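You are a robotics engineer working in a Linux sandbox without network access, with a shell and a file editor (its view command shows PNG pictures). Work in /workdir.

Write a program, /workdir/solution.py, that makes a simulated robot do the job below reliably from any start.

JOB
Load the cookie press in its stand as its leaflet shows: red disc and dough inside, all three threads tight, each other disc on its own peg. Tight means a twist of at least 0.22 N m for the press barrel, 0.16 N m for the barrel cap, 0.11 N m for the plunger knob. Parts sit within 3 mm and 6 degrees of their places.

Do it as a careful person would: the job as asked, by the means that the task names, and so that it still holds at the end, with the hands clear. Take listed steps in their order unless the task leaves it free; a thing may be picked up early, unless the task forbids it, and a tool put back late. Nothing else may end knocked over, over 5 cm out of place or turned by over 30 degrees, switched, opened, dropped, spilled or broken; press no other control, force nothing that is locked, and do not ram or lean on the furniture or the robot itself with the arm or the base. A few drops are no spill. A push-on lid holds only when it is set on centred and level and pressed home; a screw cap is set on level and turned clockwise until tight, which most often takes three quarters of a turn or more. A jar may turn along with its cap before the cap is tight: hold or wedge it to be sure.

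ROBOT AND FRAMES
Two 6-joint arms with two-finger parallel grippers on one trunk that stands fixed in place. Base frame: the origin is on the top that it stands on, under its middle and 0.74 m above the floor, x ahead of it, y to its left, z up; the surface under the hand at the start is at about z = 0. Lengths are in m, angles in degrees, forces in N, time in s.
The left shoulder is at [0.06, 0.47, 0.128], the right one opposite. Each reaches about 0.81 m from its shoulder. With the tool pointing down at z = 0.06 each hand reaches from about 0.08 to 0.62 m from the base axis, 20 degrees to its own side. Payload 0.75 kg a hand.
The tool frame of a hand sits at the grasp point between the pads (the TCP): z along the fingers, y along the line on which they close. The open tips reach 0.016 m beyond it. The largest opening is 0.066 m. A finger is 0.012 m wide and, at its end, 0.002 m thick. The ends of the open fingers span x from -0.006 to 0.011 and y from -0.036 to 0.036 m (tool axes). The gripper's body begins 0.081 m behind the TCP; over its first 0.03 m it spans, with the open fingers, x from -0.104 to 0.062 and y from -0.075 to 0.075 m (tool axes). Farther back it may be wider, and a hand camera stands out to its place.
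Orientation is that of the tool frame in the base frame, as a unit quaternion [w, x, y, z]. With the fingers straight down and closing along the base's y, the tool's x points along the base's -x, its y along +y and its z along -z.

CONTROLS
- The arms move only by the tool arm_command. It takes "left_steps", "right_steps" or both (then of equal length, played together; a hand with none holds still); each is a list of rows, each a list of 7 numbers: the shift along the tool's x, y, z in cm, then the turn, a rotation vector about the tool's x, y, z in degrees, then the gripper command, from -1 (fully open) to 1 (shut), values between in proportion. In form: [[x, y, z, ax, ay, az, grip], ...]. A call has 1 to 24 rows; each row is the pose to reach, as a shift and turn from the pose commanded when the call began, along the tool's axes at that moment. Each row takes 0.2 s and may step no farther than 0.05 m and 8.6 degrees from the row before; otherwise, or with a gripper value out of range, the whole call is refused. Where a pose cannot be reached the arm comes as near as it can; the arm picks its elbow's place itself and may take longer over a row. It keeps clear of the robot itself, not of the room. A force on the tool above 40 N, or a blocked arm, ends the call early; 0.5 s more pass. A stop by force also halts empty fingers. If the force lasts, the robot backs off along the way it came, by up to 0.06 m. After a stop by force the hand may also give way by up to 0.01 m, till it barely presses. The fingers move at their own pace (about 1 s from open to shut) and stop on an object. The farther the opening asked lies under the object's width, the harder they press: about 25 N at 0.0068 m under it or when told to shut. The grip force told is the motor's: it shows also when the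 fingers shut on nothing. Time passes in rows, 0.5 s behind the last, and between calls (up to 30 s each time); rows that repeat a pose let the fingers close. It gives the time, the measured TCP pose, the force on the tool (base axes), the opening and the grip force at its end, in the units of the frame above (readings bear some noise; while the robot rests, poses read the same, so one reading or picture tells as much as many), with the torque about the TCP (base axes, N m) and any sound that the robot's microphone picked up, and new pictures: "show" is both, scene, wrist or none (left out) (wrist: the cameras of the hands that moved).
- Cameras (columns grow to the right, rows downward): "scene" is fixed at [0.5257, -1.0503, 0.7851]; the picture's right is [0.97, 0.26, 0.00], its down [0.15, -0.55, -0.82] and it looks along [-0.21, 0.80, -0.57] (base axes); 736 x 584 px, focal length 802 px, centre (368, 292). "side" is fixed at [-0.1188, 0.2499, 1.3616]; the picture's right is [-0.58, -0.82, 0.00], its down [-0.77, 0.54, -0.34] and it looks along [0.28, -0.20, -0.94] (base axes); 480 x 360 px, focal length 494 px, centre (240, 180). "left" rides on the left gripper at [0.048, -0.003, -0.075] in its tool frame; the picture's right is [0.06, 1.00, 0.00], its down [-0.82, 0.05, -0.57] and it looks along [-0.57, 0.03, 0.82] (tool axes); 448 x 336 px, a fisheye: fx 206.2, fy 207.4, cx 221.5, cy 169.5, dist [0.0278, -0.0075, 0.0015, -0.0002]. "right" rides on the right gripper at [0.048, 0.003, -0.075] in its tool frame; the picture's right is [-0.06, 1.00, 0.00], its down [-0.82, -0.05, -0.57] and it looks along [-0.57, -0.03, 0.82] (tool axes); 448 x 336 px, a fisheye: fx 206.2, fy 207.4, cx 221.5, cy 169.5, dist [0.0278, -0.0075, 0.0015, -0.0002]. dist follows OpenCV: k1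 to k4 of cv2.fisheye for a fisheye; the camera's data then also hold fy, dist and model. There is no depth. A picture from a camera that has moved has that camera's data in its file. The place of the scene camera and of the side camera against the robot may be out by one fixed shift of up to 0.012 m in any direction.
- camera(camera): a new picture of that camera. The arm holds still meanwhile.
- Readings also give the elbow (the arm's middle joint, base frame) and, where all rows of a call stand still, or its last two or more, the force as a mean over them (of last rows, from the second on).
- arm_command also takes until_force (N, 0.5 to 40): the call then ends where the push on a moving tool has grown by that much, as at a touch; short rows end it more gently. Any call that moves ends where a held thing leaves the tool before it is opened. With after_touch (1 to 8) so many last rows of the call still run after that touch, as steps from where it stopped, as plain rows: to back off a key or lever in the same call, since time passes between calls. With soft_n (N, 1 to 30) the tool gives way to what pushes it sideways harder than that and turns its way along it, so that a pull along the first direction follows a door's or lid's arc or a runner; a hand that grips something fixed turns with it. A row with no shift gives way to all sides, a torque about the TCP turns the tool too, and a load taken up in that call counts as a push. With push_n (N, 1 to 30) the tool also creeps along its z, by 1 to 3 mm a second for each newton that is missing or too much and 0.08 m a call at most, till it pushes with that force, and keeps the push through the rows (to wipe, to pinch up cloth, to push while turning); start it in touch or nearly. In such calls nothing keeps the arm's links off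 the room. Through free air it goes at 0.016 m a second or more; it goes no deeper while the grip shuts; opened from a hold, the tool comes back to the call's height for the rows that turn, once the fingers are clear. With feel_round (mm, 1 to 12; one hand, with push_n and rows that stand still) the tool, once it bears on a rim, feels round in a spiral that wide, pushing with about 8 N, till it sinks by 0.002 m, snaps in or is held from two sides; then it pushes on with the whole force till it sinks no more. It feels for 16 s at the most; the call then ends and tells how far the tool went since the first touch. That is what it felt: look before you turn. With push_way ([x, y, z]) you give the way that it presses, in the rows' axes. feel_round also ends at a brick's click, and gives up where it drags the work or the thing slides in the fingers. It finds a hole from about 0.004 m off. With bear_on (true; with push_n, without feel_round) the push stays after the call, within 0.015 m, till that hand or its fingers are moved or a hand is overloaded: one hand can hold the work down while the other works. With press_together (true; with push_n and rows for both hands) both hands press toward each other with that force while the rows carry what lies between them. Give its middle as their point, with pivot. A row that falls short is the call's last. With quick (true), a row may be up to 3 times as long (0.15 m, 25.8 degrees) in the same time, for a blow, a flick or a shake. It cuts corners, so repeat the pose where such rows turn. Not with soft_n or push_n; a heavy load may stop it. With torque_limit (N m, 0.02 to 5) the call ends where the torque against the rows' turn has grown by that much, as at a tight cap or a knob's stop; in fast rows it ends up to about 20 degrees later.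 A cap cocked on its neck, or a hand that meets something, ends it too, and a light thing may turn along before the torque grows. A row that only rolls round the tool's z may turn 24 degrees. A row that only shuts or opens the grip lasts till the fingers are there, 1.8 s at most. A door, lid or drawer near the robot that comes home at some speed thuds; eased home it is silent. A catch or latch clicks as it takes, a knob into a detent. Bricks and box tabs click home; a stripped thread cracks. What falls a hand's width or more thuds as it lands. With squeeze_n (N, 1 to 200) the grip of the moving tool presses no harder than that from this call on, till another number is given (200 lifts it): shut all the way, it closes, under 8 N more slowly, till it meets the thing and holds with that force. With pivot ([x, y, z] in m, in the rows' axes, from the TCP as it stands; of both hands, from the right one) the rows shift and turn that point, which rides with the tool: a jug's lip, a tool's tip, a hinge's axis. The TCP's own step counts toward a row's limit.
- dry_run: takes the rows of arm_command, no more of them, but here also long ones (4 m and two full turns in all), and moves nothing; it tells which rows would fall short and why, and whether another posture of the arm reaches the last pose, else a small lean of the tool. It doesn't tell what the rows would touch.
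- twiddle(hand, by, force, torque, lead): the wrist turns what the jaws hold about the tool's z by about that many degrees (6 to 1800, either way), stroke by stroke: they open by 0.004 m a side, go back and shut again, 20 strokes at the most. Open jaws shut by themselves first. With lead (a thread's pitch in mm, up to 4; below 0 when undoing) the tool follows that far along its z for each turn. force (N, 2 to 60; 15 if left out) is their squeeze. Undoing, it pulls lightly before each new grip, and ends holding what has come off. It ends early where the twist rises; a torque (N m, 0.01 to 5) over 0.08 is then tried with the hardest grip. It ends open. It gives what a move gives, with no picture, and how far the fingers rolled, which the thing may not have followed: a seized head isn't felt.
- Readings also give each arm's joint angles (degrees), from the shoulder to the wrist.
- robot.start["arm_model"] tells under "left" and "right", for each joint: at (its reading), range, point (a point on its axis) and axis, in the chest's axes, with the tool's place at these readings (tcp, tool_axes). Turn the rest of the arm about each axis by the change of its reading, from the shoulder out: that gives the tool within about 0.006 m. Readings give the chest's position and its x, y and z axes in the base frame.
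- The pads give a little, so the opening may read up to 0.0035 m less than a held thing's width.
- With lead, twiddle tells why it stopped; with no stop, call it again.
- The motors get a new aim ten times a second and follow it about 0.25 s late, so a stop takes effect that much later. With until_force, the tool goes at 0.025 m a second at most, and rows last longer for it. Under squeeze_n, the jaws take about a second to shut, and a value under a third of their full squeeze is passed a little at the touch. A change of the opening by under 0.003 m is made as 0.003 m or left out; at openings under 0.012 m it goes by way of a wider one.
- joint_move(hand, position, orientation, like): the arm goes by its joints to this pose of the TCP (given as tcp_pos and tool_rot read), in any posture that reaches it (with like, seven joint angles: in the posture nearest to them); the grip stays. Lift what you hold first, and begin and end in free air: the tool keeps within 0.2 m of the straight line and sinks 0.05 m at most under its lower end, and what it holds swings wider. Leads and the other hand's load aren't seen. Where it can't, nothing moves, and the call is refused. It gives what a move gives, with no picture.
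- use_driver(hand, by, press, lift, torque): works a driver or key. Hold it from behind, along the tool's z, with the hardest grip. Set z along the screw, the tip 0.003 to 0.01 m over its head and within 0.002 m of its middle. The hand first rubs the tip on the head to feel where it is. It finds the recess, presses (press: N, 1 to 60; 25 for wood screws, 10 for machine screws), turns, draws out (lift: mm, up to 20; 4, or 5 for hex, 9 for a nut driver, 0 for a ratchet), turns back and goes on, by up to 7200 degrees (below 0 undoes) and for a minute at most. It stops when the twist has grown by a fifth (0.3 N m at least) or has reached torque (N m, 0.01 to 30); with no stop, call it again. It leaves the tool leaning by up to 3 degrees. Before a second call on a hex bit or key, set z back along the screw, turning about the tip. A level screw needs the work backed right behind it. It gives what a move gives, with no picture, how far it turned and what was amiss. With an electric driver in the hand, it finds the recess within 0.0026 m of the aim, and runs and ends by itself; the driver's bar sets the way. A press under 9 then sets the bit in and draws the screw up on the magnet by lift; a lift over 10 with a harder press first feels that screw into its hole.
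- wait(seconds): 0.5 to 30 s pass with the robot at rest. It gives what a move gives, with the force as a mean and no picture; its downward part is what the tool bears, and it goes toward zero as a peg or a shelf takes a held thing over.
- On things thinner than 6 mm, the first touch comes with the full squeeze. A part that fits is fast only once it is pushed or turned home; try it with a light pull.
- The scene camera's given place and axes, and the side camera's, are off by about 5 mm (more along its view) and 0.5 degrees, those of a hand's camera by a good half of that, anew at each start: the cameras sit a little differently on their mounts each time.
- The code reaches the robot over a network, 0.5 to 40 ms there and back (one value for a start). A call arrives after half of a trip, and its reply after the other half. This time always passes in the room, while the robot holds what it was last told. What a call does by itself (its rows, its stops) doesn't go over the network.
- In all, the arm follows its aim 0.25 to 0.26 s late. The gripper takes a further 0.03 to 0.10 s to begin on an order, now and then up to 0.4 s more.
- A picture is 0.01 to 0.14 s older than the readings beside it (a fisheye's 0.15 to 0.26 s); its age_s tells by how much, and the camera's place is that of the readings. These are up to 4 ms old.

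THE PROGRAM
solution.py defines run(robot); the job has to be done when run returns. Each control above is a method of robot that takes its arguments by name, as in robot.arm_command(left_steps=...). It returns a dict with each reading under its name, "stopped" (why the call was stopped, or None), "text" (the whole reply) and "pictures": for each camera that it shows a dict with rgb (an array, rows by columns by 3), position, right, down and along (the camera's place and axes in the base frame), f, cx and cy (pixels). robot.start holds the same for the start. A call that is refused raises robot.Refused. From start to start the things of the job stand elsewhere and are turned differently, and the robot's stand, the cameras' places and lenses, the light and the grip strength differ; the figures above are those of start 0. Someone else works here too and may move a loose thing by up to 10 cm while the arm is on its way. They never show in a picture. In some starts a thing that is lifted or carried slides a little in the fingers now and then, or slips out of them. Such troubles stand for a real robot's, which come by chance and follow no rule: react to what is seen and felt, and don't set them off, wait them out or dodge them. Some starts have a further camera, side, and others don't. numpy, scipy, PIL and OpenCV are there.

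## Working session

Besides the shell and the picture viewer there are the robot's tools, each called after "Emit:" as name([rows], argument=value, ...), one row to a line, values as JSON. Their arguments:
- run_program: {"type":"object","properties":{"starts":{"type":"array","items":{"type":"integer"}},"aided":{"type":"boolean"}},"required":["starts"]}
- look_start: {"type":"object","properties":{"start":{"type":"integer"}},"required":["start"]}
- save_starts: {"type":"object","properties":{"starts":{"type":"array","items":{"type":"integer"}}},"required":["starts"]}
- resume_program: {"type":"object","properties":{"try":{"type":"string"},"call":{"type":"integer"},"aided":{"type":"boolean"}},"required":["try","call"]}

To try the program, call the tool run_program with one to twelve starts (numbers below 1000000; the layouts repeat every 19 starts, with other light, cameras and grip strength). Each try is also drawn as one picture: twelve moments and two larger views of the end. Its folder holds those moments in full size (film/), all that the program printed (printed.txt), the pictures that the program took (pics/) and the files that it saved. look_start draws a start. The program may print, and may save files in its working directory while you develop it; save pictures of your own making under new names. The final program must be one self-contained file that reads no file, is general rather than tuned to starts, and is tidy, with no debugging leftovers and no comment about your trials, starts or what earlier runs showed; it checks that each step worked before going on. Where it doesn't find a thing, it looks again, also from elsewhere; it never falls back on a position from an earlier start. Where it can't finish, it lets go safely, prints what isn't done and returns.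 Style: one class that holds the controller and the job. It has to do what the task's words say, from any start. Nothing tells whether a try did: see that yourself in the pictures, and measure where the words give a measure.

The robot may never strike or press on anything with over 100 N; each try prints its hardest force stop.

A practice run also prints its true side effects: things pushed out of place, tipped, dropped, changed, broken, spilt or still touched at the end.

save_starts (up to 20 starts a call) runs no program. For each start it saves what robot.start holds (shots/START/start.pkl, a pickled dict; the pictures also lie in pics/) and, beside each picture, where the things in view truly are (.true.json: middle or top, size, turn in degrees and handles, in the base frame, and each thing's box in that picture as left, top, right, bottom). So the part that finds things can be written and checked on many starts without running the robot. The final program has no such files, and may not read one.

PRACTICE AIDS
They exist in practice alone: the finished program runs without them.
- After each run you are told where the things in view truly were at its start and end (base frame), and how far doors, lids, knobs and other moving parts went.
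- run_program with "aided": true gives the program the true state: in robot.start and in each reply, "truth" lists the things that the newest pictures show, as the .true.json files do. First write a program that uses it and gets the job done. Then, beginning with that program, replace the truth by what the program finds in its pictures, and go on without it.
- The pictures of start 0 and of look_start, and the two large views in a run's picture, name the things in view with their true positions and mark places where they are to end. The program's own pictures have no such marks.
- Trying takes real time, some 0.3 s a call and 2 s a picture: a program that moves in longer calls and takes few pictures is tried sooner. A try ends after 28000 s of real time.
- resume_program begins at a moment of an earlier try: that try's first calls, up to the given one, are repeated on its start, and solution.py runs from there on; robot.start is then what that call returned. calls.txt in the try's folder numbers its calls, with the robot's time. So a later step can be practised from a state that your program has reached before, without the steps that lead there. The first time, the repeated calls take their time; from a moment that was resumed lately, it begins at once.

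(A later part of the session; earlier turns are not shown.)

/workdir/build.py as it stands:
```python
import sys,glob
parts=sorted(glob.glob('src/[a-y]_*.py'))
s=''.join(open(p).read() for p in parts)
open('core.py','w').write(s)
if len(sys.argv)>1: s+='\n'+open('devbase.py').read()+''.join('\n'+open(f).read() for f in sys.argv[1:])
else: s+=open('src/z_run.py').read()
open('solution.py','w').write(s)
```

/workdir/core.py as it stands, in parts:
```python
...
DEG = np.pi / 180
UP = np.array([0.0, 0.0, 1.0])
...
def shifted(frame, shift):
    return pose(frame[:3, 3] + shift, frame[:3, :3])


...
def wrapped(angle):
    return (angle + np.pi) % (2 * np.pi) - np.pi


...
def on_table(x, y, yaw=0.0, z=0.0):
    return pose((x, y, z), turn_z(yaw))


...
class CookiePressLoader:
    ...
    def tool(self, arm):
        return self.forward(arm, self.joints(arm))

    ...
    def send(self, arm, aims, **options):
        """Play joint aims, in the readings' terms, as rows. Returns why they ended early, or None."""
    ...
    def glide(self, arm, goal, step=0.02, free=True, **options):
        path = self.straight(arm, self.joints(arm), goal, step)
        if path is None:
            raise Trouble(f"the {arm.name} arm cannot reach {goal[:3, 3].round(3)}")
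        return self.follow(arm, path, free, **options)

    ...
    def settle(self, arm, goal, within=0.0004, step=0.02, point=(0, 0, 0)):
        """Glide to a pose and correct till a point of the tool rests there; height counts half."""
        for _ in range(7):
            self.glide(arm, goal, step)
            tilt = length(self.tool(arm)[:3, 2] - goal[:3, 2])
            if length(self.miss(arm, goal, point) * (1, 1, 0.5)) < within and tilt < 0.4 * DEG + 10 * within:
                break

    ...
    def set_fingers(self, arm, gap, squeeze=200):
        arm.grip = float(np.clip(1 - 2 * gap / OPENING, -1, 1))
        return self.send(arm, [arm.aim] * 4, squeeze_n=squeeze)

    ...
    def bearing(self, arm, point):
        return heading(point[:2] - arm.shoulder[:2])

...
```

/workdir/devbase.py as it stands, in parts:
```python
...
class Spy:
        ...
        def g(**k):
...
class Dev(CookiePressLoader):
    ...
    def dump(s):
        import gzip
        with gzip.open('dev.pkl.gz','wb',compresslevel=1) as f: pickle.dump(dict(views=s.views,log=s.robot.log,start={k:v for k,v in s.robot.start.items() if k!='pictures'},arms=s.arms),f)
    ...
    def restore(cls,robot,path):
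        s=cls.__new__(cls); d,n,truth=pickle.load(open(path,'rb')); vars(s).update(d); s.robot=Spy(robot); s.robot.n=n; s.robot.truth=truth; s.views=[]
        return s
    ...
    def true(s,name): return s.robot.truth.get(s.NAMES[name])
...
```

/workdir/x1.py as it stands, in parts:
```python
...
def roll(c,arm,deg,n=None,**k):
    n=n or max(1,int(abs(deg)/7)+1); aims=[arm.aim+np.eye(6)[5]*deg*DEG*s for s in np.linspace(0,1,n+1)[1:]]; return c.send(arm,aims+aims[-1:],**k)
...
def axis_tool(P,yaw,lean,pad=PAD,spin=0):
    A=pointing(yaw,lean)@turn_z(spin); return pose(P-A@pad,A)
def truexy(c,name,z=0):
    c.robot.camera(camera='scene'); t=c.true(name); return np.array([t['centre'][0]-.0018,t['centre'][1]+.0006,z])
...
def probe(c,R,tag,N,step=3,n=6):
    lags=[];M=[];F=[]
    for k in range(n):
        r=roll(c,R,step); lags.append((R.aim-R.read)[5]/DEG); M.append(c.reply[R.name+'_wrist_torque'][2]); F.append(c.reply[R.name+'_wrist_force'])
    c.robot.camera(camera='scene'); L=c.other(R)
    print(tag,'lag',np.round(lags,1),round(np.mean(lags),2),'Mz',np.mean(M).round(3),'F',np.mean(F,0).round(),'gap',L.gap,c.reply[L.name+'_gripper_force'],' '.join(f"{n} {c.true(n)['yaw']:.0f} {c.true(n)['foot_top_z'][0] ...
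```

```bash
cd /workdir && cat x1.py
```

```text
def grasp_tool(foot,h,yaw,pitch=0): 
    R=pointing(yaw,pitch); return pose(foot+h*UP-R@PAD,R)
def restand(c,arm):
    v,sg=c.find_stand(arm); r=fit([v],stand_shape,on_table(*sg.pose[:2,3],heading(sg.pose[:,0])),[.005,.005,1e-4,1e-4,1e-4,.05]); c.stand=on_table(*r.pose[:2,3],heading(r.pose[:,0])); print('stand',c.stand[:2,3]*1000,c.true('stand')['centre'])
def raw(c,arm,rows,**k):
    r=c.robot.arm_command(**{arm.name+'_steps':[[*x,arm.grip] for x in rows]},**k); arm.aim=None; c.note(r); return r
def refine(c,arm,name,tool,up=.06):
    c.travel(arm,c.solve(arm,shifted(tool,up*UP))); v=c.look(arm); v.tag=name; c.views[-1]['tag']=name
    F=c.true_frame(name); r=fit([v],part_shape(name),F,[.005,.005,.0005,1e-4,1e-4,.05 if name=='barrel' else 1e-4]); print(name,'seen',(r.pose[:3,3]-F[:3,3])*1000,round(r.share,2))
    c.places[name]=r.pose; return r.pose
def pick(c,arm,name,h,yaw=None,pitch=0,squeeze=200,gap=OPENING,up=.06):
    F=c.true_frame(name); yaw=c.bearing(arm,F[:3,3]) if yaw is None else yaw
    c.set_fingers(arm,gap)
    F=refine(c,arm,name,grasp_tool(F[:3,3],h,yaw,pitch),up); g=grasp_tool(F[:3,3],h,yaw,pitch)
    c.settle(arm,shifted(g,(PARTS[name].height-h+.012)*UP),.001); c.say(arm,'above')
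    c.settle(arm,g,.001,step=.01); c.say(arm,'at'); print(c.miss(arm,g)*1000)
    c.set_fingers(arm,0,squeeze); c.say(arm,'shut'); arm.held=name; arm.grasp=inverse(c.tool(arm))@F; arm.grasp[1,3]-=apply(arm.grasp,h*UP)[1]
    c.glide(arm,shifted(g,.05*UP)); c.say(arm,'lifted'); inhand(c,arm)
def inhand(c,arm):
    v=c.look(arm); c.views[-1]['tag']='held'; T=c.tool(arm)
    r=fit([v],part_shape(arm.held),T@arm.grasp,[.002,.002,.001,.03,.03,1e-4]); G=inverse(T)@r.pose
    print('in hand',as_nudge(inverse(arm.grasp)@G)[3:]/DEG,'tool-frame foot',G[:3,3]*1000,'was',arm.grasp[:3,3]*1000,round(r.share,2),round(r.visible)); t=c.true_frame(arm.held); print('   true foot',t[:3,3]*1000,'believed',(T@arm.grasp)[:3,3]*1000,'tilt',c.true(arm.held)['tilt'])
def over(c,arm,P,yaw=None):
    """tool pose that puts the held part's foot at P, upright, keeping the grasp's pitch"""
    axis=arm.grasp[:3,2]; pitch=np.arctan2(-axis[0],-axis[2]); R=pointing(c.bearing(arm,P) if yaw is None else yaw,pitch)
    return pose(P-R@arm.grasp[:3,3],R)
def release(c,arm,up=.05,gap=OPENING):
    c.places[arm.held]=c.tool(arm)@arm.grasp; c.set_fingers(arm,gap); c.say(arm,'open'); arm.held=None
    c.glide(arm,shifted(c.tool(arm),up*UP)); c.say(arm,'clear')
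def well(c,z=0): return apply(c.stand,(WELL_X,0,z))
Z=[0]*6
def putdown(c,arm,P,yaw=None):
    g=over(c,arm,np.array(P,float),yaw); c.travel(arm,c.solve(arm,shifted(g,.03*UP))); c.settle(arm,shifted(g,.006*UP),.002); c.glide(arm,shifted(g,-.003*UP),step=.004,free=False); c.say(arm,'down'); release(c,arm)
def cmp(c,arm,tag=''):
    c.robot.camera(camera=arm.name); t=c.true(arm.held); T=c.tool(arm); mid=np.array(t['centre'])+[-.0018,.0006,-.0005]
    print('   ',tag,f't={c.reply["t"]}','true mid in tool',apply(inverse(T),mid)*1000,'believed',apply(arm.grasp,(0,0,PARTS[arm.held].height/2))*1000,'tilt',t['tilt'],'yaw',t['yaw'],'gap',round(arm.gap*1000,1))
def see_ring(c,arm):
    v=c.look(arm); c.views[-1]['tag']='ring'; F=c.true_frame('ring'); r=fit([v],part_shape('ring'),F,[.005,.005,.0003,1e-4,1e-4,1e-4]); print('ring seen',(r.pose[:3,3]-F[:3,3])*1000,round(r.share,2)); c.places['ring']=r.pose; return r.pose[:3,3].copy()
def ease(c,arm,F,radius,way,depth,tilt=8*DEG,back=.003,over=.0015,log=True):
    """F: part frame, upright, with its foot at the rim; way: horizontal unit vector of the low edge"""
    edge=F[:3,3]+radius*way; axis=np.cross(UP,way); G=inverse(arm.grasp)
    def at(a,s,z): return pose(edge+s*way+z*UP,turn(axis*a))@pose(-edge)@F@G
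    def run(keys,n):
        path=[c.joints(arm)]
        for a,b in zip(keys,keys[1:]):
            for k in np.linspace(a,b,n+1)[1:]: path.append(c.solve(arm,at(*k),path[-1]))
        c.follow(arm,path[1:],free=False)
        if log: P=c.tool(arm)@arm.grasp; print('    ',(P[:3,3]-F[:3,3])*1000,'tilt',P[:2,2]/DEG,c.reply[arm.name+'_wrist_force'])
    c.settle(arm,at(tilt,-back,.004),.0008,point=arm.grasp[:3,3])
    run([(tilt,-back,.004),(tilt,-back,-.004)],3)
    run([(tilt,-back,-.004),(tilt,over,-.006)],4)
    run([(tilt,over,-.006),(0,over,-.006)],6)
    run([(0,over,-.006),(0,over/2,-depth)],3)
def roll(c,arm,deg,n=None,**k):
    n=n or max(1,int(abs(deg)/7)+1); aims=[arm.aim+np.eye(6)[5]*deg*DEG*s for s in np.linspace(0,1,n+1)[1:]]; return c.send(arm,aims+aims[-1:],**k)
def twist(c,arm,names,tag=''):
    c.robot.camera(camera='scene'); r=c.reply
    print(f'{tag} q6 {arm.read[5]/DEG:.1f} lag {(arm.aim-arm.read)[5]/DEG:.1f} Mz {r[arm.name+"_wrist_torque"][2]} Fz {r[arm.name+"_wrist_force"][2]} z {c.tool(arm)[2,3]*1000:.1f} gap {arm.gap*1000:.1f} |',' | '.join(f"{n} {c.true(n)['yaw']:.0f} {c.true(n)['foot_top_z'][0]} t{c.true(n)['tilt']}" for n in names))
def topgrasp(c,arm,name,h,spin,gap=OPENING,squeeze=200,up=.05):
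    c.robot.camera(camera='scene'); t=c.true(name); P=np.array([t['centre'][0]-.0018,t['centre'][1]+.0006,t['centre'][2]-PARTS[name].height/2]); c.places[name]=pose(P)
    R_=pointing(c.bearing(arm,P))@turn_z(spin*DEG); g=pose(P+h*UP-R_@np.array([.001,0,.010]),R_); c.set_fingers(arm,gap)
    c.travel(arm,c.solve(arm,shifted(g,up*UP))); c.look(arm); c.settle(arm,g,.0006,step=.01); c.set_fingers(arm,0,squeeze); c.say(arm,'shut'); return g
def resync(c):
    for a in c.arms: a.aim=None
    c.note(c.robot.start)
def axis_tool(P,yaw,lean,pad=PAD,spin=0):
    A=pointing(yaw,lean)@turn_z(spin); return pose(P-A@pad,A)
def truexy(c,name,z=0):
    c.robot.camera(camera='scene'); t=c.true(name); return np.array([t['centre'][0]-.0018,t['centre'][1]+.0006,z])
def both(c,tag,names):
    c.note(c.robot.wait(seconds=.6)); r=c.reply; c.robot.camera(camera='scene')
    print(tag,' | '.join(f'{a.name[0]} q6 {a.read[5]/DEG:.1f} lag {(a.aim-a.read)[3:]/DEG} M {r[a.name+"_wrist_torque"]} F {r[a.name+"_wrist_force"]}' for a in c.arms),'|',' '.join(f"{n} {c.true(n)['yaw']:.0f} {c.true(n)['foot_top_z'][0]}" for n in names))
def about(P,a): return pose(P,turn_z(a))@pose(-P)
def lower(c,arm,g,z0,z1,n,tag=''):
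    for z in np.linspace(z0,z1,n+1)[1:]:
        c.glide(arm,shifted(g,z*UP),step=.004,free=False); print(f'   {tag} aim {z*1000:.1f} miss',c.miss(arm,shifted(g,z*UP))*1000,c.reply[arm.name+'_wrist_force'])
def runin(c,arm,name,h,strokes,press,N,gap=OPENING):
    P=truexy(c,name); t=c.true(name); z=t['foot_top_z'][0]; g=axis_tool(P+(z+h)*UP,c.bearing(arm,P),0,np.array([.001,0,.01]),-145*DEG)
    c.set_fingers(arm,gap); c.travel(arm,c.solve(arm,shifted(g,.06*UP))); c.look(arm)
    for k in range(strokes):
        g[2,3]=c.true(name)['foot_top_z'][0]+h+.01
        c.settle(arm,g,.0008,step=.01); c.set_fingers(arm,0); twist(c,arm,N,'shut')
        c.glide(arm,shifted(g,-press*UP),free=False); twist(c,arm,N,'press')
        for j in range(6): roll(c,arm,48); twist(c,arm,N)
        c.set_fingers(arm,gap); c.glide(arm,shifted(g@on_table(0,0,288*DEG),.02*UP),free=False); roll(c,arm,-288); twist(c,arm,N,'open')
    return g
def holdat(c,arm,P,dyaw,lean,gap=OPENING,pad=PAD):
    yaw=c.bearing(arm,P)+dyaw*DEG; h=axis_tool(P,yaw,lean*DEG,pad); back=-turn_z(yaw)[:,0]
    c.set_fingers(arm,gap)
    c.travel(arm,c.solve(arm,shifted(h,.07*back+.02*UP))); c.look(arm); c.settle(arm,shifted(h,.04*back),.001); c.settle(arm,h,.0008,step=.008); c.say(arm,'at'); c.look(arm)
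    c.set_fingers(arm,0); c.say(arm,'shut'); return h,back
def probe(c,R,tag,N,step=3,n=6):
    lags=[];M=[];F=[]
    for k in range(n):
        r=roll(c,R,step); lags.append((R.aim-R.read)[5]/DEG); M.append(c.reply[R.name+'_wrist_torque'][2]); F.append(c.reply[R.name+'_wrist_force'])
    c.robot.camera(camera='scene'); L=c.other(R)
    print(tag,'lag',np.round(lags,1),round(np.mean(lags),2),'Mz',np.mean(M).round(3),'F',np.mean(F,0).round(),'gap',L.gap,c.reply[L.name+'_gripper_force'],' '.join(f"{n} {c.true(n)['yaw']:.0f} {c.true(n)['foot_top_z'][0]} t{c.true(n)['tilt']}" for n in N))
```

```bash
cd /workdir && cat e4.py; cat lib2.py; cat t11.py; cat t6.py; cat t13.py; ls runs | tail -5; ls runs/039* ; ls shots
```

```text
def run(robot):
    c=Dev.restore(robot,'/workdir/runs/032_start0/ck_knobtight.pkl'); L,R=c.arms
    try:
        N=['knob','plunger','barrel']; P=truexy(c,'plunger')
        c.set_fingers(L,.03); yaw=c.bearing(L,P)-15*DEG
        for press,side in ((0,0),(.003,0),(.003,.004),(.003,.008),(.006,0),(.006,.004),(.006,.008),(0,.008)):
            c.set_fingers(R,.056); P=truexy(c,'barrel'); g=axis_tool(P+.190*UP,c.bearing(R,P),0,np.array([.001,0,.01]),-20*DEG); h=axis_tool(P+.149*UP,yaw,85*DEG)
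            roll(c,R,-20-R.read[5]/DEG); c.settle(R,g,.0008); c.settle(L,h,.0008); c.set_fingers(R,0)
            way=g[:3,1]
            c.glide(R,shifted(g,-press*UP+side*way),free=False); c.glide(L,shifted(h,side*way*.27),free=False)
            probe(c,R,f'press {press} side {side} alone',N,3,4)
            c.set_fingers(L,0); probe(c,R,f'      held',N,3,8); print('        L',c.reply['left_wrist_force'])
            c.set_fingers(L,.03); c.glide(R,g@on_table(0,0,36*DEG),free=False)
        c.set_fingers(R,.056)
    except Exception: traceback.print_exc(file=sys.stdout,chain=False)
    c.dump()
import gzip,pickle,sys,glob,numpy as np,cv2
from core import *
np.set_printoptions(suppress=True, linewidth=200, precision=2)
def rundir(n): return glob.glob(f'runs/{int(n):03d}_*')[0]
def loadrun(n):
    d=pickle.load(gzip.open(rundir(n)+'/dev.pkl.gz'))
    V=[]
    for v in d['views']:
        v=SimpleNamespace(**v); v.rgb=v.rgb.astype(np.float32); v.free=v.free.astype(np.float32); V.append(v)
    d['views']=V; return d
def sheet(ims,cols,out='v/a.png'):
    h=max(i.shape[0] for i in ims);w=max(i.shape[1] for i in ims); W=np.zeros((h*((len(ims)+cols-1)//cols),w*cols,3),np.uint8)
    for k,im in enumerate(ims): W[k//cols*h:k//cols*h+im.shape[0],k%cols*w:k%cols*w+im.shape[1]]=np.clip(im,0,255)
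    cv2.imwrite(out,W[:,:,::-1])
def crop(v,P,half=60,scale=4,draw=None,label=None,gain=1):
    """zoomed crop round point P, upright; draw: list of (points,colour)"""
    c=project(v,np.array(P,float)); M=np.array([[-scale,0,scale*(c[0]+half)],[0,-scale,scale*(c[1]+half)]],float)
    im=cv2.warpAffine(np.clip(v.rgb*gain,0,255).astype(np.uint8),M,(int(2*half*scale),)*2,flags=cv2.INTER_CUBIC)
    for pts,col in draw or []:
        if len(pts):
            for p in project(v,np.array(pts))@M[:,:2].T+M[:,2]: cv2.circle(im,(int(p[0]*16),int(p[1]*16)),14,col,-1,cv2.LINE_AA,4)
    if label: cv2.putText(im,str(label),(3,14),0,.5,(255,255,0),1,cv2.LINE_AA)
    return im
from lib2 import *
d=loadrun(sys.argv[1]); V=d['views']
if len(sys.argv)>2: V=[v for v in V if str(v.n) in sys.argv[2:]]
sheet([crop(v,apply(v.tool,(0,0,.02)),110,2.2,label=f"{v.n} {getattr(v,'tag','')}",gain=1.2) for v in V[-12:]],4)
from dv import *
def truth(i):
    T={}
    for f in glob.glob(f'shots/{i}/pics/*.true.json'):
        for t in json.load(open(f))['things']: T[t['name']]=t
    return T
if __name__=='__main__':
  out=[]
  for i in range(19):
    T=truth(i); t=T.get('press leaflet',dict(centre=[.634,.02,0],yaw=-90)); s=pickle.load(open(f'shots/{i}/start.pkl','rb'))
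    u,v=np.meshgrid(np.linspace(0.0,.23,115),np.linspace(.42,-.04,75))
    P=np.stack([u,-.0965+v*.193,v*.265],-1)@Rz(t['yaw']).T+[*t['centre'][:2],0]
    row=[]
    for c in('scene','side','left','right'):
        cam=Cam(s['pictures'][c]); uv=cam.proj(P).astype(np.float32); row.append(cv2.remap(cam.rgb,uv[...,0],uv[...,1],cv2.INTER_CUBIC))
    out.append(np.hstack(row))
  out.append(out[0]*0)
  cv2.imwrite('v/a.png',cv2.resize(np.vstack([np.hstack(out[k:k+2]) for k in range(0,20,2)]),None,fx=1.5,fy=1.5)[:,:,::-1])
from lib2 import *
import pickle
d,n,truth=pickle.load(open('runs/024_start0/ck_top.pkl','rb'))
c=CookiePressLoader.__new__(CookiePressLoader); vars(c).update(d); L,R=c.arms
print(L.upper,L.fore,L.hand,L.shoulder,c.reach(L)); print({k:(v[:3,3]*1000).round() for k,v in c.places.items()})
W=apply(c.stand,(WELL_X,0,0)); print(W)
def hold(h,yaw,lean,pad=PAD):
    A=pointing(yaw,lean); return pose(W+h*UP-A@pad,A)
c.places.pop('ring',None); c.places.pop('red',None); c.places['barrel']=pose(W+.031*UP)
R.gap=.052; L.gap=.066
for lean in (45,50,55,60,65):
  for dy in (-45,-30,-15,0,15,30):
    T=hold(.038,c.bearing(L,W)+dy*DEG,lean*DEG); q=c.solve(L,T)
    if q is None: continue
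    out=[c.clearance(L,[q],('arm','barrel'),landing=True)[0],c.clearance(L,[q],('arm',),landing=True)[0]]
    for l2 in (0,10,20,30):
        q2=c.solve(R,hold(.119,c.bearing(R,W),l2*DEG)); A=c.spheres(L,q); B=c.spheres(R,q2)
        out.append((length(A[:,None,:3]-B[:,:3])-A[:,None,3]-B[:,3]).min())
    print(lean,dy,(q/DEG).round(),(np.array(out)*1000).round())
035_start0
036_start0
037_start0
038_start0
039_start0
calls.txt
dev.pkl.gz
film
film.png
pics
printed.txt
solution.py
0
1
10
11
12
13
14
15
16
17
18
2
3
4
5
6
7
8
9
```

View /workdir/start0/pics/000_scene.png

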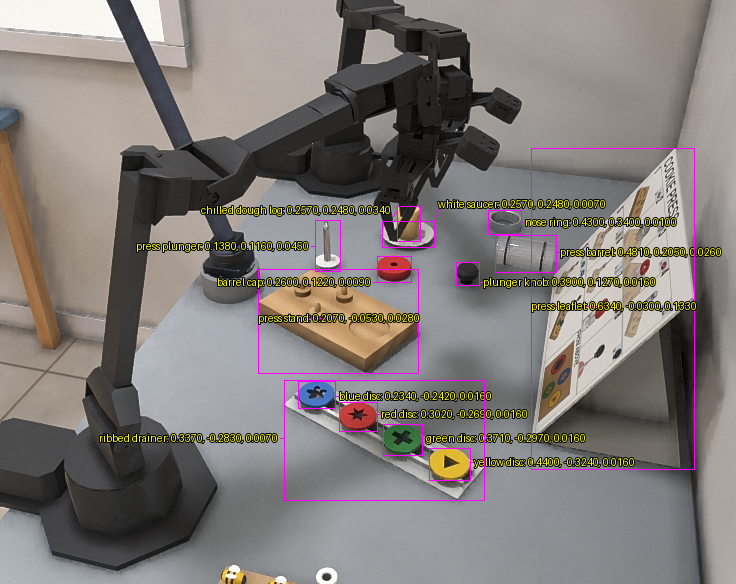

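```bash
cd /workdir && for r in 036 037 038; do echo == $r; cut -c1-230 runs/${r}_start0/printed.txt | head -30; done; sed -n '/^def run/,$p' runs/038_start0/solution.py
```

```text
== 036
depth 0.012 gap0 0.0109 lag [1.1 1.1 1.3 1.1 0.8 1.2 1.  1.1] 1.05 Mz 0.101 F [-1.  0.  2.] gap 0.0109 25.2 knob -142 0.183 t1 plunger -28 0.104 t1 barrel -84 0.031 t0
      rod in tool [ 4.54  0.33 11.05] [0.5, -1.8, 0.2]
depth 0.008 gap0 0.0109 lag [0.8 0.8 0.8 1.2 0.9 0.6 0.9 1.2] 0.93 Mz 0.111 F [ 1.  2. -2.] gap 0.0111 24.8 knob -174 0.182 t0 plunger -59 0.104 t0 barrel -84 0.031 t2
      rod in tool [ 2.73  0.57 11.05] [0.2, -1.2, -0.1]
depth 0.006 gap0 0.0103 lag [0.7 0.6 0.5 1.3 0.9 1.  1.  1.1] 0.86 Mz 0.094 F [-0.  1. -4.] gap 0.0085 24.5 knob 157 0.186 t1 plunger -85 0.108 t1 barrel -84 0.031 t1
      rod in tool [ 5.96  0.02 -0.22] [0.5, -1.1, 2.4]
depth 0.004 gap0 0.0109 lag [1.  1.  1.1 1.2 1.  1.  0.4 0.5] 0.92 Mz 0.086 F [ 1.  2. -3.] gap 0.0103 25.3 knob 125 0.186 t1 plunger -117 0.108 t1 barrel -86 0.031 t1
      rod in tool [5.25 0.66 3.56] [1.5, -3.2, 0.4]
depth -0.016 gap0 0.0053 lag [0.8 1.2 1.5 1.1 0.9 1.  1.1 1.2] 1.05 Mz 0.119 F [-1.  1.  3.] gap 0.0046 24.9 knob 95 0.183 t0 plunger -147 0.105 t0 barrel -86 0.031 t1
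      rod in tool [  3.17  -0.3  -19.99] [1.4, -1.9, -0.2]
depth -0.024 gap0 0.0039 lag [0.9 0.9 1.4 1.8 1.4 1.9 1.9 2. ] 1.48 Mz 0.188 F [-1. -2.  3.] gap 0.0037 24.8 knob 65 0.183 t1 plunger -177 0.105 t2 barrel -87 0.031 t0
      rod in tool [  3.17   0.54 -24.93] [0.3, 0.2, 0.4]
depth -0.028 gap0 0.0032 lag [1.1 1.1 1.1 1.2 1.2 1.2 0.8 1.2] 1.14 Mz 0.13 F [0. 0. 0.] gap 0.0025 24.4 knob 35 0.186 t1 plunger 154 0.107 t1 barrel -89 0.031 t2
      rod in tool [  2.69   0.35 -30.11] [0.3, -4.7, 0.4]
depth -0.032 gap0 0.0021 lag [1.4 1.6 1.5 1.5 1.5 1.6 1.7 1.8] 1.57 Mz 0.22 F [-1. -2. -1.] gap 0.0016 24.8 knob 4 0.186 t1 plunger 123 0.107 t1 barrel -89 0.031 t0
      rod in tool [  1.03   0.41 -33.81] [-0.4, 1.4, -0.5]
depth -0.036 gap0 0.0016 lag [1.6 1.5 1.7 1.8 1.5 1.8 2.  1.7] 1.74 Mz 0.21 F [-1. -2.  3.] gap 0.0016 24.7 knob -29 0.187 t1 plunger 89 0.108 t1 barrel -89 0.031 t0
      rod in tool [  1.32  -0.18 -35.29] [0.4, -1.1, -0.7]
== 037
  back lag [-0.8 -0.8 -1.1 -1. ] -0.89 Mz -0.098 F [1. 2. 2.] gap 0.0013 25.5 knob -106 0.196 t1 plunger 8 0.118 t1 barrel -83 0.031 t0
  back lag [-1.  -1.1 -0.8 -0.8] -0.89 Mz -0.12 F [2. 2. 1.] gap 0.0012 24.8 knob -100 0.197 t2 plunger 10 0.119 t1 barrel -83 0.031 t0
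  back lag [-1.  -0.6 -0.6 -0.5] -0.64 Mz -0.075 F [0. 2. 0.] gap 0.0012 24.9 knob -93 0.198 t2 plunger 10 0.12 t1 barrel -83 0.031 t0
  on lag [0.6 0.7 0.9 0.7] 0.76 Mz 0.055 F [1. 1. 1.] gap 0.0012 25.5 knob -98 0.199 t1 plunger 10 0.12 t1 barrel -83 0.031 t0
  on lag [1.  0.7 1.  0.8] 0.91 Mz 0.082 F [0. 0. 1.] gap 0.0012 25.2 knob -104 0.199 t1 plunger 8 0.121 t1 barrel -84 0.031 t1
  on lag [1.  1.  0.9 0.9] 0.98 Mz 0.12 F [-0. -1. -1.] gap 0.0011 25.3 knob -110 0.2 t1 plunger 3 0.121 t1 barrel -88 0.031 t1
depth -0.034 gap0 0.0013 lag [1.2 1.2 1.2 0.9 0.9 1.2 1.3 0.8] 1.12 Mz 0.139 F [-0.  0. -0.] gap 0.0004 24.8 knob -142 0.201 t1 plunger -24 0.122 t1 barrel -115 0.032 t1
      rod in tool [  6.65   0.36 -39.31] [-0.2, -2.9, -3.0] [-0.13, -0.14, -0.12]
  back lag [-0.5 -1.  -1.  -1.1] -0.87 Mz -0.122 F [-1.  1. -1.] gap 0.0003 25.0 knob -138 0.201 t1 plunger -20 0.123 t1 barrel -113 0.032 t2
  back lag [-1.2 -1.4 -1.3 -1.3] -1.27 Mz -0.162 F [-0.  3.  0.] gap 0.0001 24.7 knob -132 0.201 t1 plunger -16 0.123 t1 barrel -109 0.032 t2
  back lag [-1.3 -1.2 -1.  -0.9] -1.07 Mz -0.15 F [-1.  2. -0.] gap 0.0001 24.6 knob -126 0.201 t1 plunger -16 0.123 t1 barrel -109 0.033 t2
  back lag [-0.8 -1.  -0.5 -0.7] -0.72 Mz -0.08 F [-0.  3.  0.] gap 0.0001 25.0 knob -119 0.201 t1 plunger -16 0.123 t1 barrel -109 0.033 t2
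  on lag [0.7 1.  0.9 0.9] 0.91 Mz 0.092 F [0. 3. 1.] gap 0.0001 24.3 knob -134 0.201 t1 plunger -20 0.123 t1 barrel -112 0.033 t1
  on lag [1.1 0.7 1.  0.5] 0.86 Mz 0.11 F [0. 4. 1.] gap 0.0 23.6 knob -150 0.201 t1 plunger -36 0.123 t1 barrel -126 0.033 t2
depth -0.031 gap0 0.0022 lag [0.9 0.7 1.2 1.4 1.1 1.2 1.  1.1] 1.09 Mz 0.131 F [-1. -0. -0.] gap 0.0018 25.2 knob 173 0.193 t1 plunger -70 0.114 t1 barrel -129 0.031 t1
      rod in tool [  1.23   0.4  -34.19] [1.9, -3.1, 0.3] [-0.1, 0.11, -0.24]
depth -0.038 gap0 0.0013 lag [1.3 1.3 1.4 1.6 1.4 1.7 1.3 1.7] 1.43 Mz 0.189 F [-2. -3. -2.] gap 0.0008 25.6 knob 138 0.191 t1 plunger -105 0.113 t1 barrel -131 0.031 t0
      rod in tool [  1.2    0.25 -38.93] [-0.6, 2.6, 2.8] [-0.11, -0.03, -0.15]
depth -0.041 gap0 0.0003 lag [0.7 1.2 1.8 1.7 1.7 1.9 2.  2.2] 1.61 Mz 0.202 F [-1. -3.  1.] gap 0.0 23.6 knob 106 0.195 t1 plunger -133 0.116 t1 barrel -131 0.031 t1
      rod in tool [  2.84  -0.18 -43.  ] [1.5, 0.5, -5.1] [-0.37, -0.02, -0.28]
  back lag [-0.8 -0.7 -0.9 -1. ] -0.9 Mz -0.12 F [-1. -2. -1.] gap 0.0019 24.7 knob 107 0.191 t1 plunger -132 0.113 t1 barrel -131 0.031 t0
  back lag [-1.2 -1.  -0.9 -0.7] -1.0 Mz -0.115 F [-0. -1.  0.] gap 0.0018 24.9 knob 114 0.191 t1 plunger -126 0.113 t1 barrel -130 0.031 t0
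  back lag [-1.1 -0.9 -0.7 -1.1] -1.0 Mz -0.125 F [-1. -1. -1.] gap 0.0018 25.4 knob 119 0.191 t1 plunger -120 0.112 t1 barrel -130 0.031 t0
  on lag [0.4 1.  1.3 1.2] 0.93 Mz 0.068 F [-1. -2. -0.] gap 0.0016 25.0 knob 116 0.191 t1 plunger -124 0.112 t1 barrel -130 0.031 t1
  on lag [1.2 1.  1.3 0.9] 1.05 Mz 0.14 F [-1. -2. -1.] gap 0.0013 25.3 knob 110 0.191 t1 plunger -130 0.112 t1 barrel -130 0.031 t0
  on lag [1.  0.8 1.4 1.1] 1.03 Mz 0.128 F [-1. -0. -1.] gap 0.0013 25.3 knob 104 0.191 t1 plunger -135 0.112 t1 barrel -130 0.031 t1
depth -0.034 gap0 0.0021 lag [1.8 1.6 1.5 1.1 1.4 1.8 1.7 1.4] 1.49 Mz 0.176 F [-0.  0. -0.] gap 0.0011 24.4 knob 72 0.191 t0 plunger -167 0.112 t0 barrel -132 0.031 t2
      rod in tool [  0.24   0.41 -38.22] [0.8, -1.6, -0.3] [-0.03, 0.12, -0.15]
  back lag [-0.1 -1.2 -1.2 -1.2] -0.97 Mz -0.12 F [-0.  1. -1.] gap 0.0011 25.1 knob 76 0.191 t0 plunger -164 0.112 t0 barrel -132 0.031 t2
  back lag [-1.  -0.9 -1.2 -0.9] -1.05 Mz -0.155 F [-1. -0. -2.] gap 0.0011 25.1 knob 82 0.19 t1 plunger -157 0.112 t1 barrel -132 0.031 t2
== 038
 [389] t=401.9 tcp [268.6 -77.4 200.8] z-axis [  8.9 -23.1] F [1.1, -2.0, -0.6] M [-0.03, 0.03, -0.03] gap 23.6 gf 21.0 stop None
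   truth dough {'centre': [0.271, -0.078, 0.17], 'yaw': -96.0, 'tilt': 2, 'foot_top_z': [0.139, 0.201]}
{'name': 'chilled dough log', 'centre': [0.271, -0.078, 0.17], 'size': [0.043, 0.043, 0.06], 'yaw': -96.0, 'tilt': 2, 'foot_top_z': [0.139, 0.201]}
def runin(c,arm,name,h,strokes,press,N,gap=OPENING):
    P=truexy(c,name); t=c.true(name); z=t['foot_top_z'][0]; g=axis_tool(P+(z+h)*UP,c.bearing(arm,P),0,np.array([.001,0,.01]),-145*DEG)
    c.set_fingers(arm,gap); c.travel(arm,c.solve(arm,shifted(g,.06*UP))); c.look(arm)
    for k in range(strokes):
        g[2,3]=c.true(name)['foot_top_z'][0]+h+.01
        c.settle(arm,g,.0008,step=.01); c.set_fingers(arm,0); twist(c,arm,N,'shut')
        c.glide(arm,shifted(g,-press*UP),free=False); twist(c,arm,N,'press')
        for j in range(6): roll(c,arm,48); twist(c,arm,N)
        c.set_fingers(arm,gap); c.glide(arm,shifted(g@on_table(0,0,288*DEG),.02*UP),free=False); roll(c,arm,-288); twist(c,arm,N,'open')
    return g
def holdat(c,arm,P,dyaw,lean,gap=OPENING,pad=PAD):
    yaw=c.bearing(arm,P)+dyaw*DEG; h=axis_tool(P,yaw,lean*DEG,pad); back=-turn_z(yaw)[:,0]
    c.set_fingers(arm,gap)
    c.travel(arm,c.solve(arm,shifted(h,.07*back+.02*UP))); c.look(arm); c.settle(arm,shifted(h,.04*back),.001); c.settle(arm,h,.0008,step=.008); c.say(arm,'at'); c.look(arm)
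    c.set_fingers(arm,0); c.say(arm,'shut'); return h,back
def probe(c,R,tag,N,step=3,n=6):
    lags=[];M=[];F=[]
    for k in range(n):
        r=roll(c,R,step); lags.append((R.aim-R.read)[5]/DEG); M.append(c.reply[R.name+'_wrist_torque'][2]); F.append(c.reply[R.name+'_wrist_force'])
    c.robot.camera(camera='scene'); L=c.other(R)
    print(tag,'lag',np.round(lags,1),round(np.mean(lags),2),'Mz',np.mean(M).round(3),'F',np.mean(F,0).round(),'gap',L.gap,c.reply[L.name+'_gripper_force'],' '.join(f"{n} {c.true(n)['yaw']:.0f} {c.true(n)['foot_top_z'][0]} t{c.true(n)['tilt']}" for n in N))

def run(robot):
    c=Dev.restore(robot,'/workdir/runs/028_start0/ck_dough.pkl'); L,R=c.arms
    c.set_fingers(L,0,200); c.set_fingers(L,0,200); c.say(L); c.tell('dough'); print(c.true('dough'))
```

```bash
cd /workdir && cat > e4.py <<'EOF'
def run(robot):
    c=Dev.restore(robot,'/workdir/runs/032_start0/ck_knobtight.pkl'); L,R=c.arms
    try:
        N=['knob','plunger','barrel','dough']; P=truexy(c,'plunger')
        c.set_fingers(L,.03); yaw=c.bearing(L,P)-15*DEG
        for press in (.010,.015,.020,.026):
            c.set_fingers(R,.056); P=truexy(c,'barrel'); g=axis_tool(P+.190*UP,c.bearing(R,P),0,np.array([.001,0,.01]),-20*DEG); h=axis_tool(P+.146*UP,yaw,85*DEG)
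            roll(c,R,-20-R.read[5]/DEG); c.settle(R,g,.0008); c.settle(L,h,.0008); c.set_fingers(R,0)
            c.glide(R,shifted(g,-press*UP),free=False)
            probe(c,R,f'press {press} alone',N[:3],3,3); print('        z',c.tool(R)[2,3]*1000)
            c.set_fingers(L,0); probe(c,R,f'      held',N[:3],4,5); print('        z',c.tool(R)[2,3]*1000,'L',c.reply['left_wrist_force'],'rel',wrapped((c.true('knob')['yaw']-c.true('plunger')['yaw'])*DEG)/DEG)
            c.set_fingers(L,.03); c.glide(R,g@on_table(0,0,29*DEG),free=False)
        c.set_fingers(R,.056)
    except Exception: traceback.print_exc(file=sys.stdout,chain=False)
    c.dump()
EOF
python3 build.py x1.py e4.py
```

```text
(no output)
```

Emit:
resume_program(try="032", call=835, aided=true)

```text
refused: try: one of 028_start0, 029_start0, 030_start0, 031_start0, 032_start0, 033_start0, 034_start0, 035_start0, 036_start0, 037_start0, 038_start0, 039_start0
```

Emit:
resume_program(try="032_start0", call=835, aided=true)

```text
start 0: the program ran to its end; ended at 1006 s after 92 calls; force stops 0; side effects: none; picture: runs/040_start0/film.png
truly, at the start (base frame, m): press stand middle [0.207, -0.053, 0.028], turned 155.0 degrees; nose ring middle [0.43, 0.34, 0.01], turned -38.0 degrees; blue disc middle [0.234, -0.242, 0.016], turned -112.0 degrees; red disc middle [0.302, -0.269, 0.016], turned -112.0 degrees; green disc middle [0.371, -0.297, 0.016], turned -112.0 degrees; yellow disc middle [0.44, -0.324, 0.016], turned -112.0 degrees; chilled dough log middle [0.257, 0.248, 0.034], turned -75.0 degrees; press plunger middle [0.138, 0.116, 0.045], turned 68.0 degrees; press barrel middle [0.481, 0.205, 0.026], turned -3.0 degrees; barrel cap middle [0.26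, 0.122, 0.009], turned 176.0 degrees; plunger knob middle [0.39, 0.127, 0.016], turned -73.0 degrees; white saucer middle [0.257, 0.248, 0.007], turned -75.0 degrees; ribbed drainer middle [0.337, -0.283, 0.007], turned -112.0 degrees; press leaflet middle [0.634, -0.03, 0.133], turned -90.0 degrees
truly, at the end (base frame, m): press stand middle [0.209, -0.052, 0.028], turned 155.0 degrees; nose ring middle [0.271, -0.08, 0.032], turned -81.0 degrees; blue disc middle [0.234, -0.242, 0.016], turned -112.0 degrees; green disc middle [0.371, -0.297, 0.016], turned -112.0 degrees; yellow disc middle [0.44, -0.324, 0.016], turned -112.0 degrees; chilled dough log middle [0.273, -0.081, 0.061], turned -163.0 degrees; press plunger middle [0.272, -0.081, 0.136], turned -97.0 degrees; press barrel middle [0.271, -0.08, 0.081], turned -89.0 degrees; barrel cap middle [0.271, -0.08, 0.128], turned -56.0 degrees; plunger knob middle [0.272, -0.081, 0.185], turned 134.0 degrees; ribbed drainer middle [0.337, -0.283, 0.007], turned -112.0 degrees; white saucer middle [0.257, 0.248, 0.007], turned -75.0 degrees; press leaflet middle [0.634, -0.03, 0.133], turned -90.0 degrees
press 0.01 alone lag [0.6 0.8 0.6] 0.63 Mz 0.063 F [-1. -2. 11.] gap 0.0301 0.1 knob -119 0.167 t0 plunger -5 0.088 t0 barrel -83 0.031 t0
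        z 197.63914776248893
      held lag [0.9 1.1 1.  1.1 1. ] 0.98 Mz 0.08 F [ 0.  1. 11.] gap 0.0111 25.4 knob -138 0.166 t0 plunger -17 0.088 t0 barrel -84 0.031 t0
        z 195.14246470592417 L [0.8, -1.1, -0.1] rel -121.0
press 0.015 alone lag [0.5 0.8 0.8] 0.7 Mz 0.063 F [-2. -3. 16.] gap 0.0301 0.0 knob -147 0.166 t1 plunger -26 0.088 t1 barrel -84 0.031 t0
        z 198.07391135891098
      held lag [0.7 0.5 0.5 0.7 0.7] 0.62 Mz 0.052 F [-1. -1. 13.] gap 0.0111 25.5 knob -165 0.164 t0 plunger -40 0.086 t0 barrel -85 0.031 t0
        z 193.5374068166599 L [-2.0, 2.8, 0.3] rel -125.00000000000001
press 0.02 alone lag [0.8 0.6 0.8] 0.77 Mz 0.067 F [-2. -3. 20.] gap 0.0301 0.1 knob -173 0.166 t1 plunger -48 0.088 t1 barrel -87 0.031 t0
        z 196.74065300180825
      held lag [1.  1.  1.1 1.1 1.4] 1.16 Mz 0.104 F [-1.  1. 15.] gap 0.0109 25.0 knob 168 0.161 t1 plunger -67 0.082 t1 barrel -87 0.031 t0
        z 190.66453669637804 L [2.1, -4.3, -0.7] rel -125.00000000000001
press 0.026 alone lag [0.5 0.7 0.9] 0.73 Mz 0.08 F [-2. -3. 21.] gap 0.03 0.1 knob 157 0.166 t1 plunger -78 0.088 t1 barrel -87 0.031 t0
        z 192.89328423460836
      held lag [0.9 0.5 0.7 0.9 0.9] 0.81 Mz 0.064 F [ 0.  1. 14.] gap 0.0111 24.9 knob 135 0.166 t0 plunger -96 0.087 t0 barrel -87 0.031 t0
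        z 181.9430814809157 L [0.8, -1.8, -1.7] rel -129.0
```

```bash
cd /workdir && cat > e4.py <<'EOF'
def run(robot):
    c=Dev.restore(robot,'/workdir/runs/032_start0/ck_knobtight.pkl'); L,R=c.arms
    def rel():
        c.robot.camera(camera='scene'); return round(wrapped((c.true('knob')['yaw']-c.true('plunger')['yaw'])*DEG)/DEG)
    try:
        N=['knob','plunger','barrel','dough']; P=truexy(c,'plunger')
        c.set_fingers(L,.03); yaw=c.bearing(L,P)-15*DEG
        for press in (0,.006,.010):
            c.set_fingers(R,.056); P=truexy(c,'barrel'); g=axis_tool(P+.190*UP,c.bearing(R,P),0,np.array([.001,0,.01]),-100*DEG); h=axis_tool(P+.146*UP,yaw,85*DEG)
            c.send(R,[R.aim]); roll(c,R,-100-R.read[5]/DEG); c.settle(R,g,.0008); c.settle(L,h,.0008); c.set_fingers(R,0)
            c.glide(R,shifted(g,-press*UP),free=False)
            c.set_fingers(L,0)
            for lim in (.20,.15,.12,.09,.06):
                q=R.read[5]; a=R.aim.copy(); e=roll(c,R,24,6,torque_limit=lim); r=c.reply
                if e: R.aim[:5]=a[:5]
                print(press,lim,e,'turned',round((R.read[5]-q)/DEG,1),'Mz',r['right_wrist_torque'][2],'Fz',r['right_wrist_force'][2],'rel',rel(),c.true('plunger')['foot_top_z'][0])
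                roll(c,R,-1)
            c.set_fingers(L,.03); c.set_fingers(R,.056); c.glide(R,shifted(c.tool(R),.003*UP),free=False)
        c.set_fingers(R,.056)
    except Exception: traceback.print_exc(file=sys.stdout,chain=False)
    c.dump()
EOF
python3 build.py x1.py e4.py
```

```text
(no output)
```

Emit:
resume_program(try="032_start0", call=835, aided=true)

```text
start 0: the program ran to its end; ended at 1024 s after 100 calls; force stops 0; side effects: none; picture: runs/041_start0/film.png
truly, at the start (base frame, m): press stand middle [0.207, -0.053, 0.028], turned 155.0 degrees; nose ring middle [0.43, 0.34, 0.01], turned -38.0 degrees; blue disc middle [0.234, -0.242, 0.016], turned -112.0 degrees; red disc middle [0.302, -0.269, 0.016], turned -112.0 degrees; green disc middle [0.371, -0.297, 0.016], turned -112.0 degrees; yellow disc middle [0.44, -0.324, 0.016], turned -112.0 degrees; chilled dough log middle [0.257, 0.248, 0.034], turned -75.0 degrees; press plunger middle [0.138, 0.116, 0.045], turned 68.0 degrees; press barrel middle [0.481, 0.205, 0.026], turned -3.0 degrees; barrel cap middle [0.26, 0.122, 0.009], turned 176.0 degrees; plunger knob middle [0.39, 0.127, 0.016], turned -73.0 degrees; white saucer middle [0.257, 0.248, 0.007], turned -75.0 degrees; ribbed drainer middle [0.337, -0.283, 0.007], turned -112.0 degrees; press leaflet middle [0.634, -0.03, 0.133], turned -90.0 degrees
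truly, at the end (base frame, m): press stand middle [0.209, -0.052, 0.028], turned 155.0 degrees; nose ring middle [0.272, -0.081, 0.032], turned -76.0 degrees; blue disc middle [0.234, -0.242, 0.016], turned -112.0 degrees; green disc middle [0.371, -0.297, 0.016], turned -112.0 degrees; yellow disc middle [0.44, -0.324, 0.016], turned -112.0 degrees; chilled dough log middle [0.271, -0.083, 0.061], turned -141.0 degrees; press plunger middle [0.272, -0.08, 0.136], turned -170.0 degrees; press barrel middle [0.272, -0.081, 0.081], turned -84.0 degrees; barrel cap middle [0.272, -0.081, 0.128], turned -52.0 degrees; plunger knob middle [0.272, -0.08, 0.185], turned 61.0 degrees; ribbed drainer middle [0.337, -0.283, 0.007], turned -112.0 degrees; white saucer middle [0.257, 0.248, 0.007], turned -75.0 degrees; press leaflet middle [0.634, -0.03, 0.133], turned -90.0 degrees
d in row 4 (right hand): the torque grew by the amount asked; the commanded pose is now the measured one turned 10.6 Mz -0.11 Fz 1.0 rel -114 0.094
   [864 arm_command t=950.0] stopped in row 3 (right hand): the torque grew by the amount asked; the commanded pose is now the measured one
0 0.06 stopped in row 3 (right hand): the torque grew by the amount asked; the commanded pose is now the measured one turned 1.8 Mz -0.07 Fz 1.4 rel -114 0.093
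0.006 0.2 None turned 23.2 Mz 0.07 Fz 10.0 rel -124 0.087
   [887 arm_command t=976.7] stopped in row 5 (right hand): the torque grew by the amount asked; the commanded pose is now the measured one
0.006 0.15 stopped in row 5 (right hand): the torque grew by the amount asked; the commanded pose is now the measured one turned 14.3 Mz -0.09 Fz 2.2 rel -129 0.088
   [890 arm_command t=978.6] stopped in row 3 (right hand): the torque grew by the amount asked; the commanded pose is now the measured one
0.006 0.12 stopped in row 3 (right hand): the torque grew by the amount asked; the commanded pose is now the measured one turned 2.4 Mz -0.1 Fz 2.0 rel -129 0.089
   [893 arm_command t=980.5] stopped in row 3 (right hand): the torque grew by the amount asked; the commanded pose is now the measured one
0.006 0.09 stopped in row 3 (right hand): the torque grew by the amount asked; the commanded pose is now the measured one turned 1.8 Mz -0.08 Fz 2.0 rel -129 0.089
   [896 arm_command t=982.4] stopped in row 3 (right hand): the torque grew by the amount asked; the commanded pose is now the measured one
0.006 0.06 stopped in row 3 (right hand): the torque grew by the amount asked; the commanded pose is now the measured one turned 1.5 Mz -0.1 Fz 2.3 rel -129 0.089
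0.01 0.2 None turned 23.1 Mz 0.1 Fz -1.7 rel -129 0.09
0.01 0.15 None turned 22.8 Mz 0.09 Fz -2.1 rel -129 0.09
0.01 0.12 None turned 23.0 Mz 0.11 Fz -2.1 rel -129 0.091
   [926 arm_command t=1015.4] stopped in row 3 (right hand): the torque grew by the amount asked; the commanded pose is now the measured one
0.01 0.09 stopped in row 3 (right hand): the torque grew by the amount asked; the commanded pose is now the measured one turned 2.9 Mz -0.05 Fz 2.1 rel -129 0.091
   [929 arm_command t=1017.2] stopped in row 3 (right hand): the torque grew by the amount asked; the commanded pose is now the measured one
0.01 0.06 stopped in row 3 (right hand): the torque grew by the amount asked; the commanded pose is now the measured one turned 1.5 Mz -0.05 Fz -0.2 rel -129 0.091
```

```bash
cd /workdir && grep -v '^   \[' runs/041_start0/printed.txt | sed 's/ (right hand): the torque grew by the amount asked; the commanded pose is now the measured one//' | cut -c1-200
```

```text
0 0.2 None turned 23.4 Mz 0.06 Fz -3.2 rel -114 0.093
0 0.15 None turned 22.8 Mz 0.15 Fz -3.2 rel -115 0.093
0 0.12 None turned 23.0 Mz 0.08 Fz -2.8 rel -115 0.093
0 0.09 stopped in row 4 turned 10.6 Mz -0.11 Fz 1.0 rel -114 0.094
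0 0.06 stopped in row 3 turned 1.8 Mz -0.07 Fz 1.4 rel -114 0.093
0.006 0.2 None turned 23.2 Mz 0.07 Fz 10.0 rel -124 0.087
0.006 0.15 stopped in row 5 turned 14.3 Mz -0.09 Fz 2.2 rel -129 0.088
0.006 0.12 stopped in row 3 turned 2.4 Mz -0.1 Fz 2.0 rel -129 0.089
0.006 0.09 stopped in row 3 turned 1.8 Mz -0.08 Fz 2.0 rel -129 0.089
0.006 0.06 stopped in row 3 turned 1.5 Mz -0.1 Fz 2.3 rel -129 0.089
0.01 0.2 None turned 23.1 Mz 0.1 Fz -1.7 rel -129 0.09
0.01 0.15 None turned 22.8 Mz 0.09 Fz -2.1 rel -129 0.09
0.01 0.12 None turned 23.0 Mz 0.11 Fz -2.1 rel -129 0.091
0.01 0.09 stopped in row 3 turned 2.9 Mz -0.05 Fz 2.1 rel -129 0.091
0.01 0.06 stopped in row 3 turned 1.5 Mz -0.05 Fz -0.2 rel -129 0.091
```

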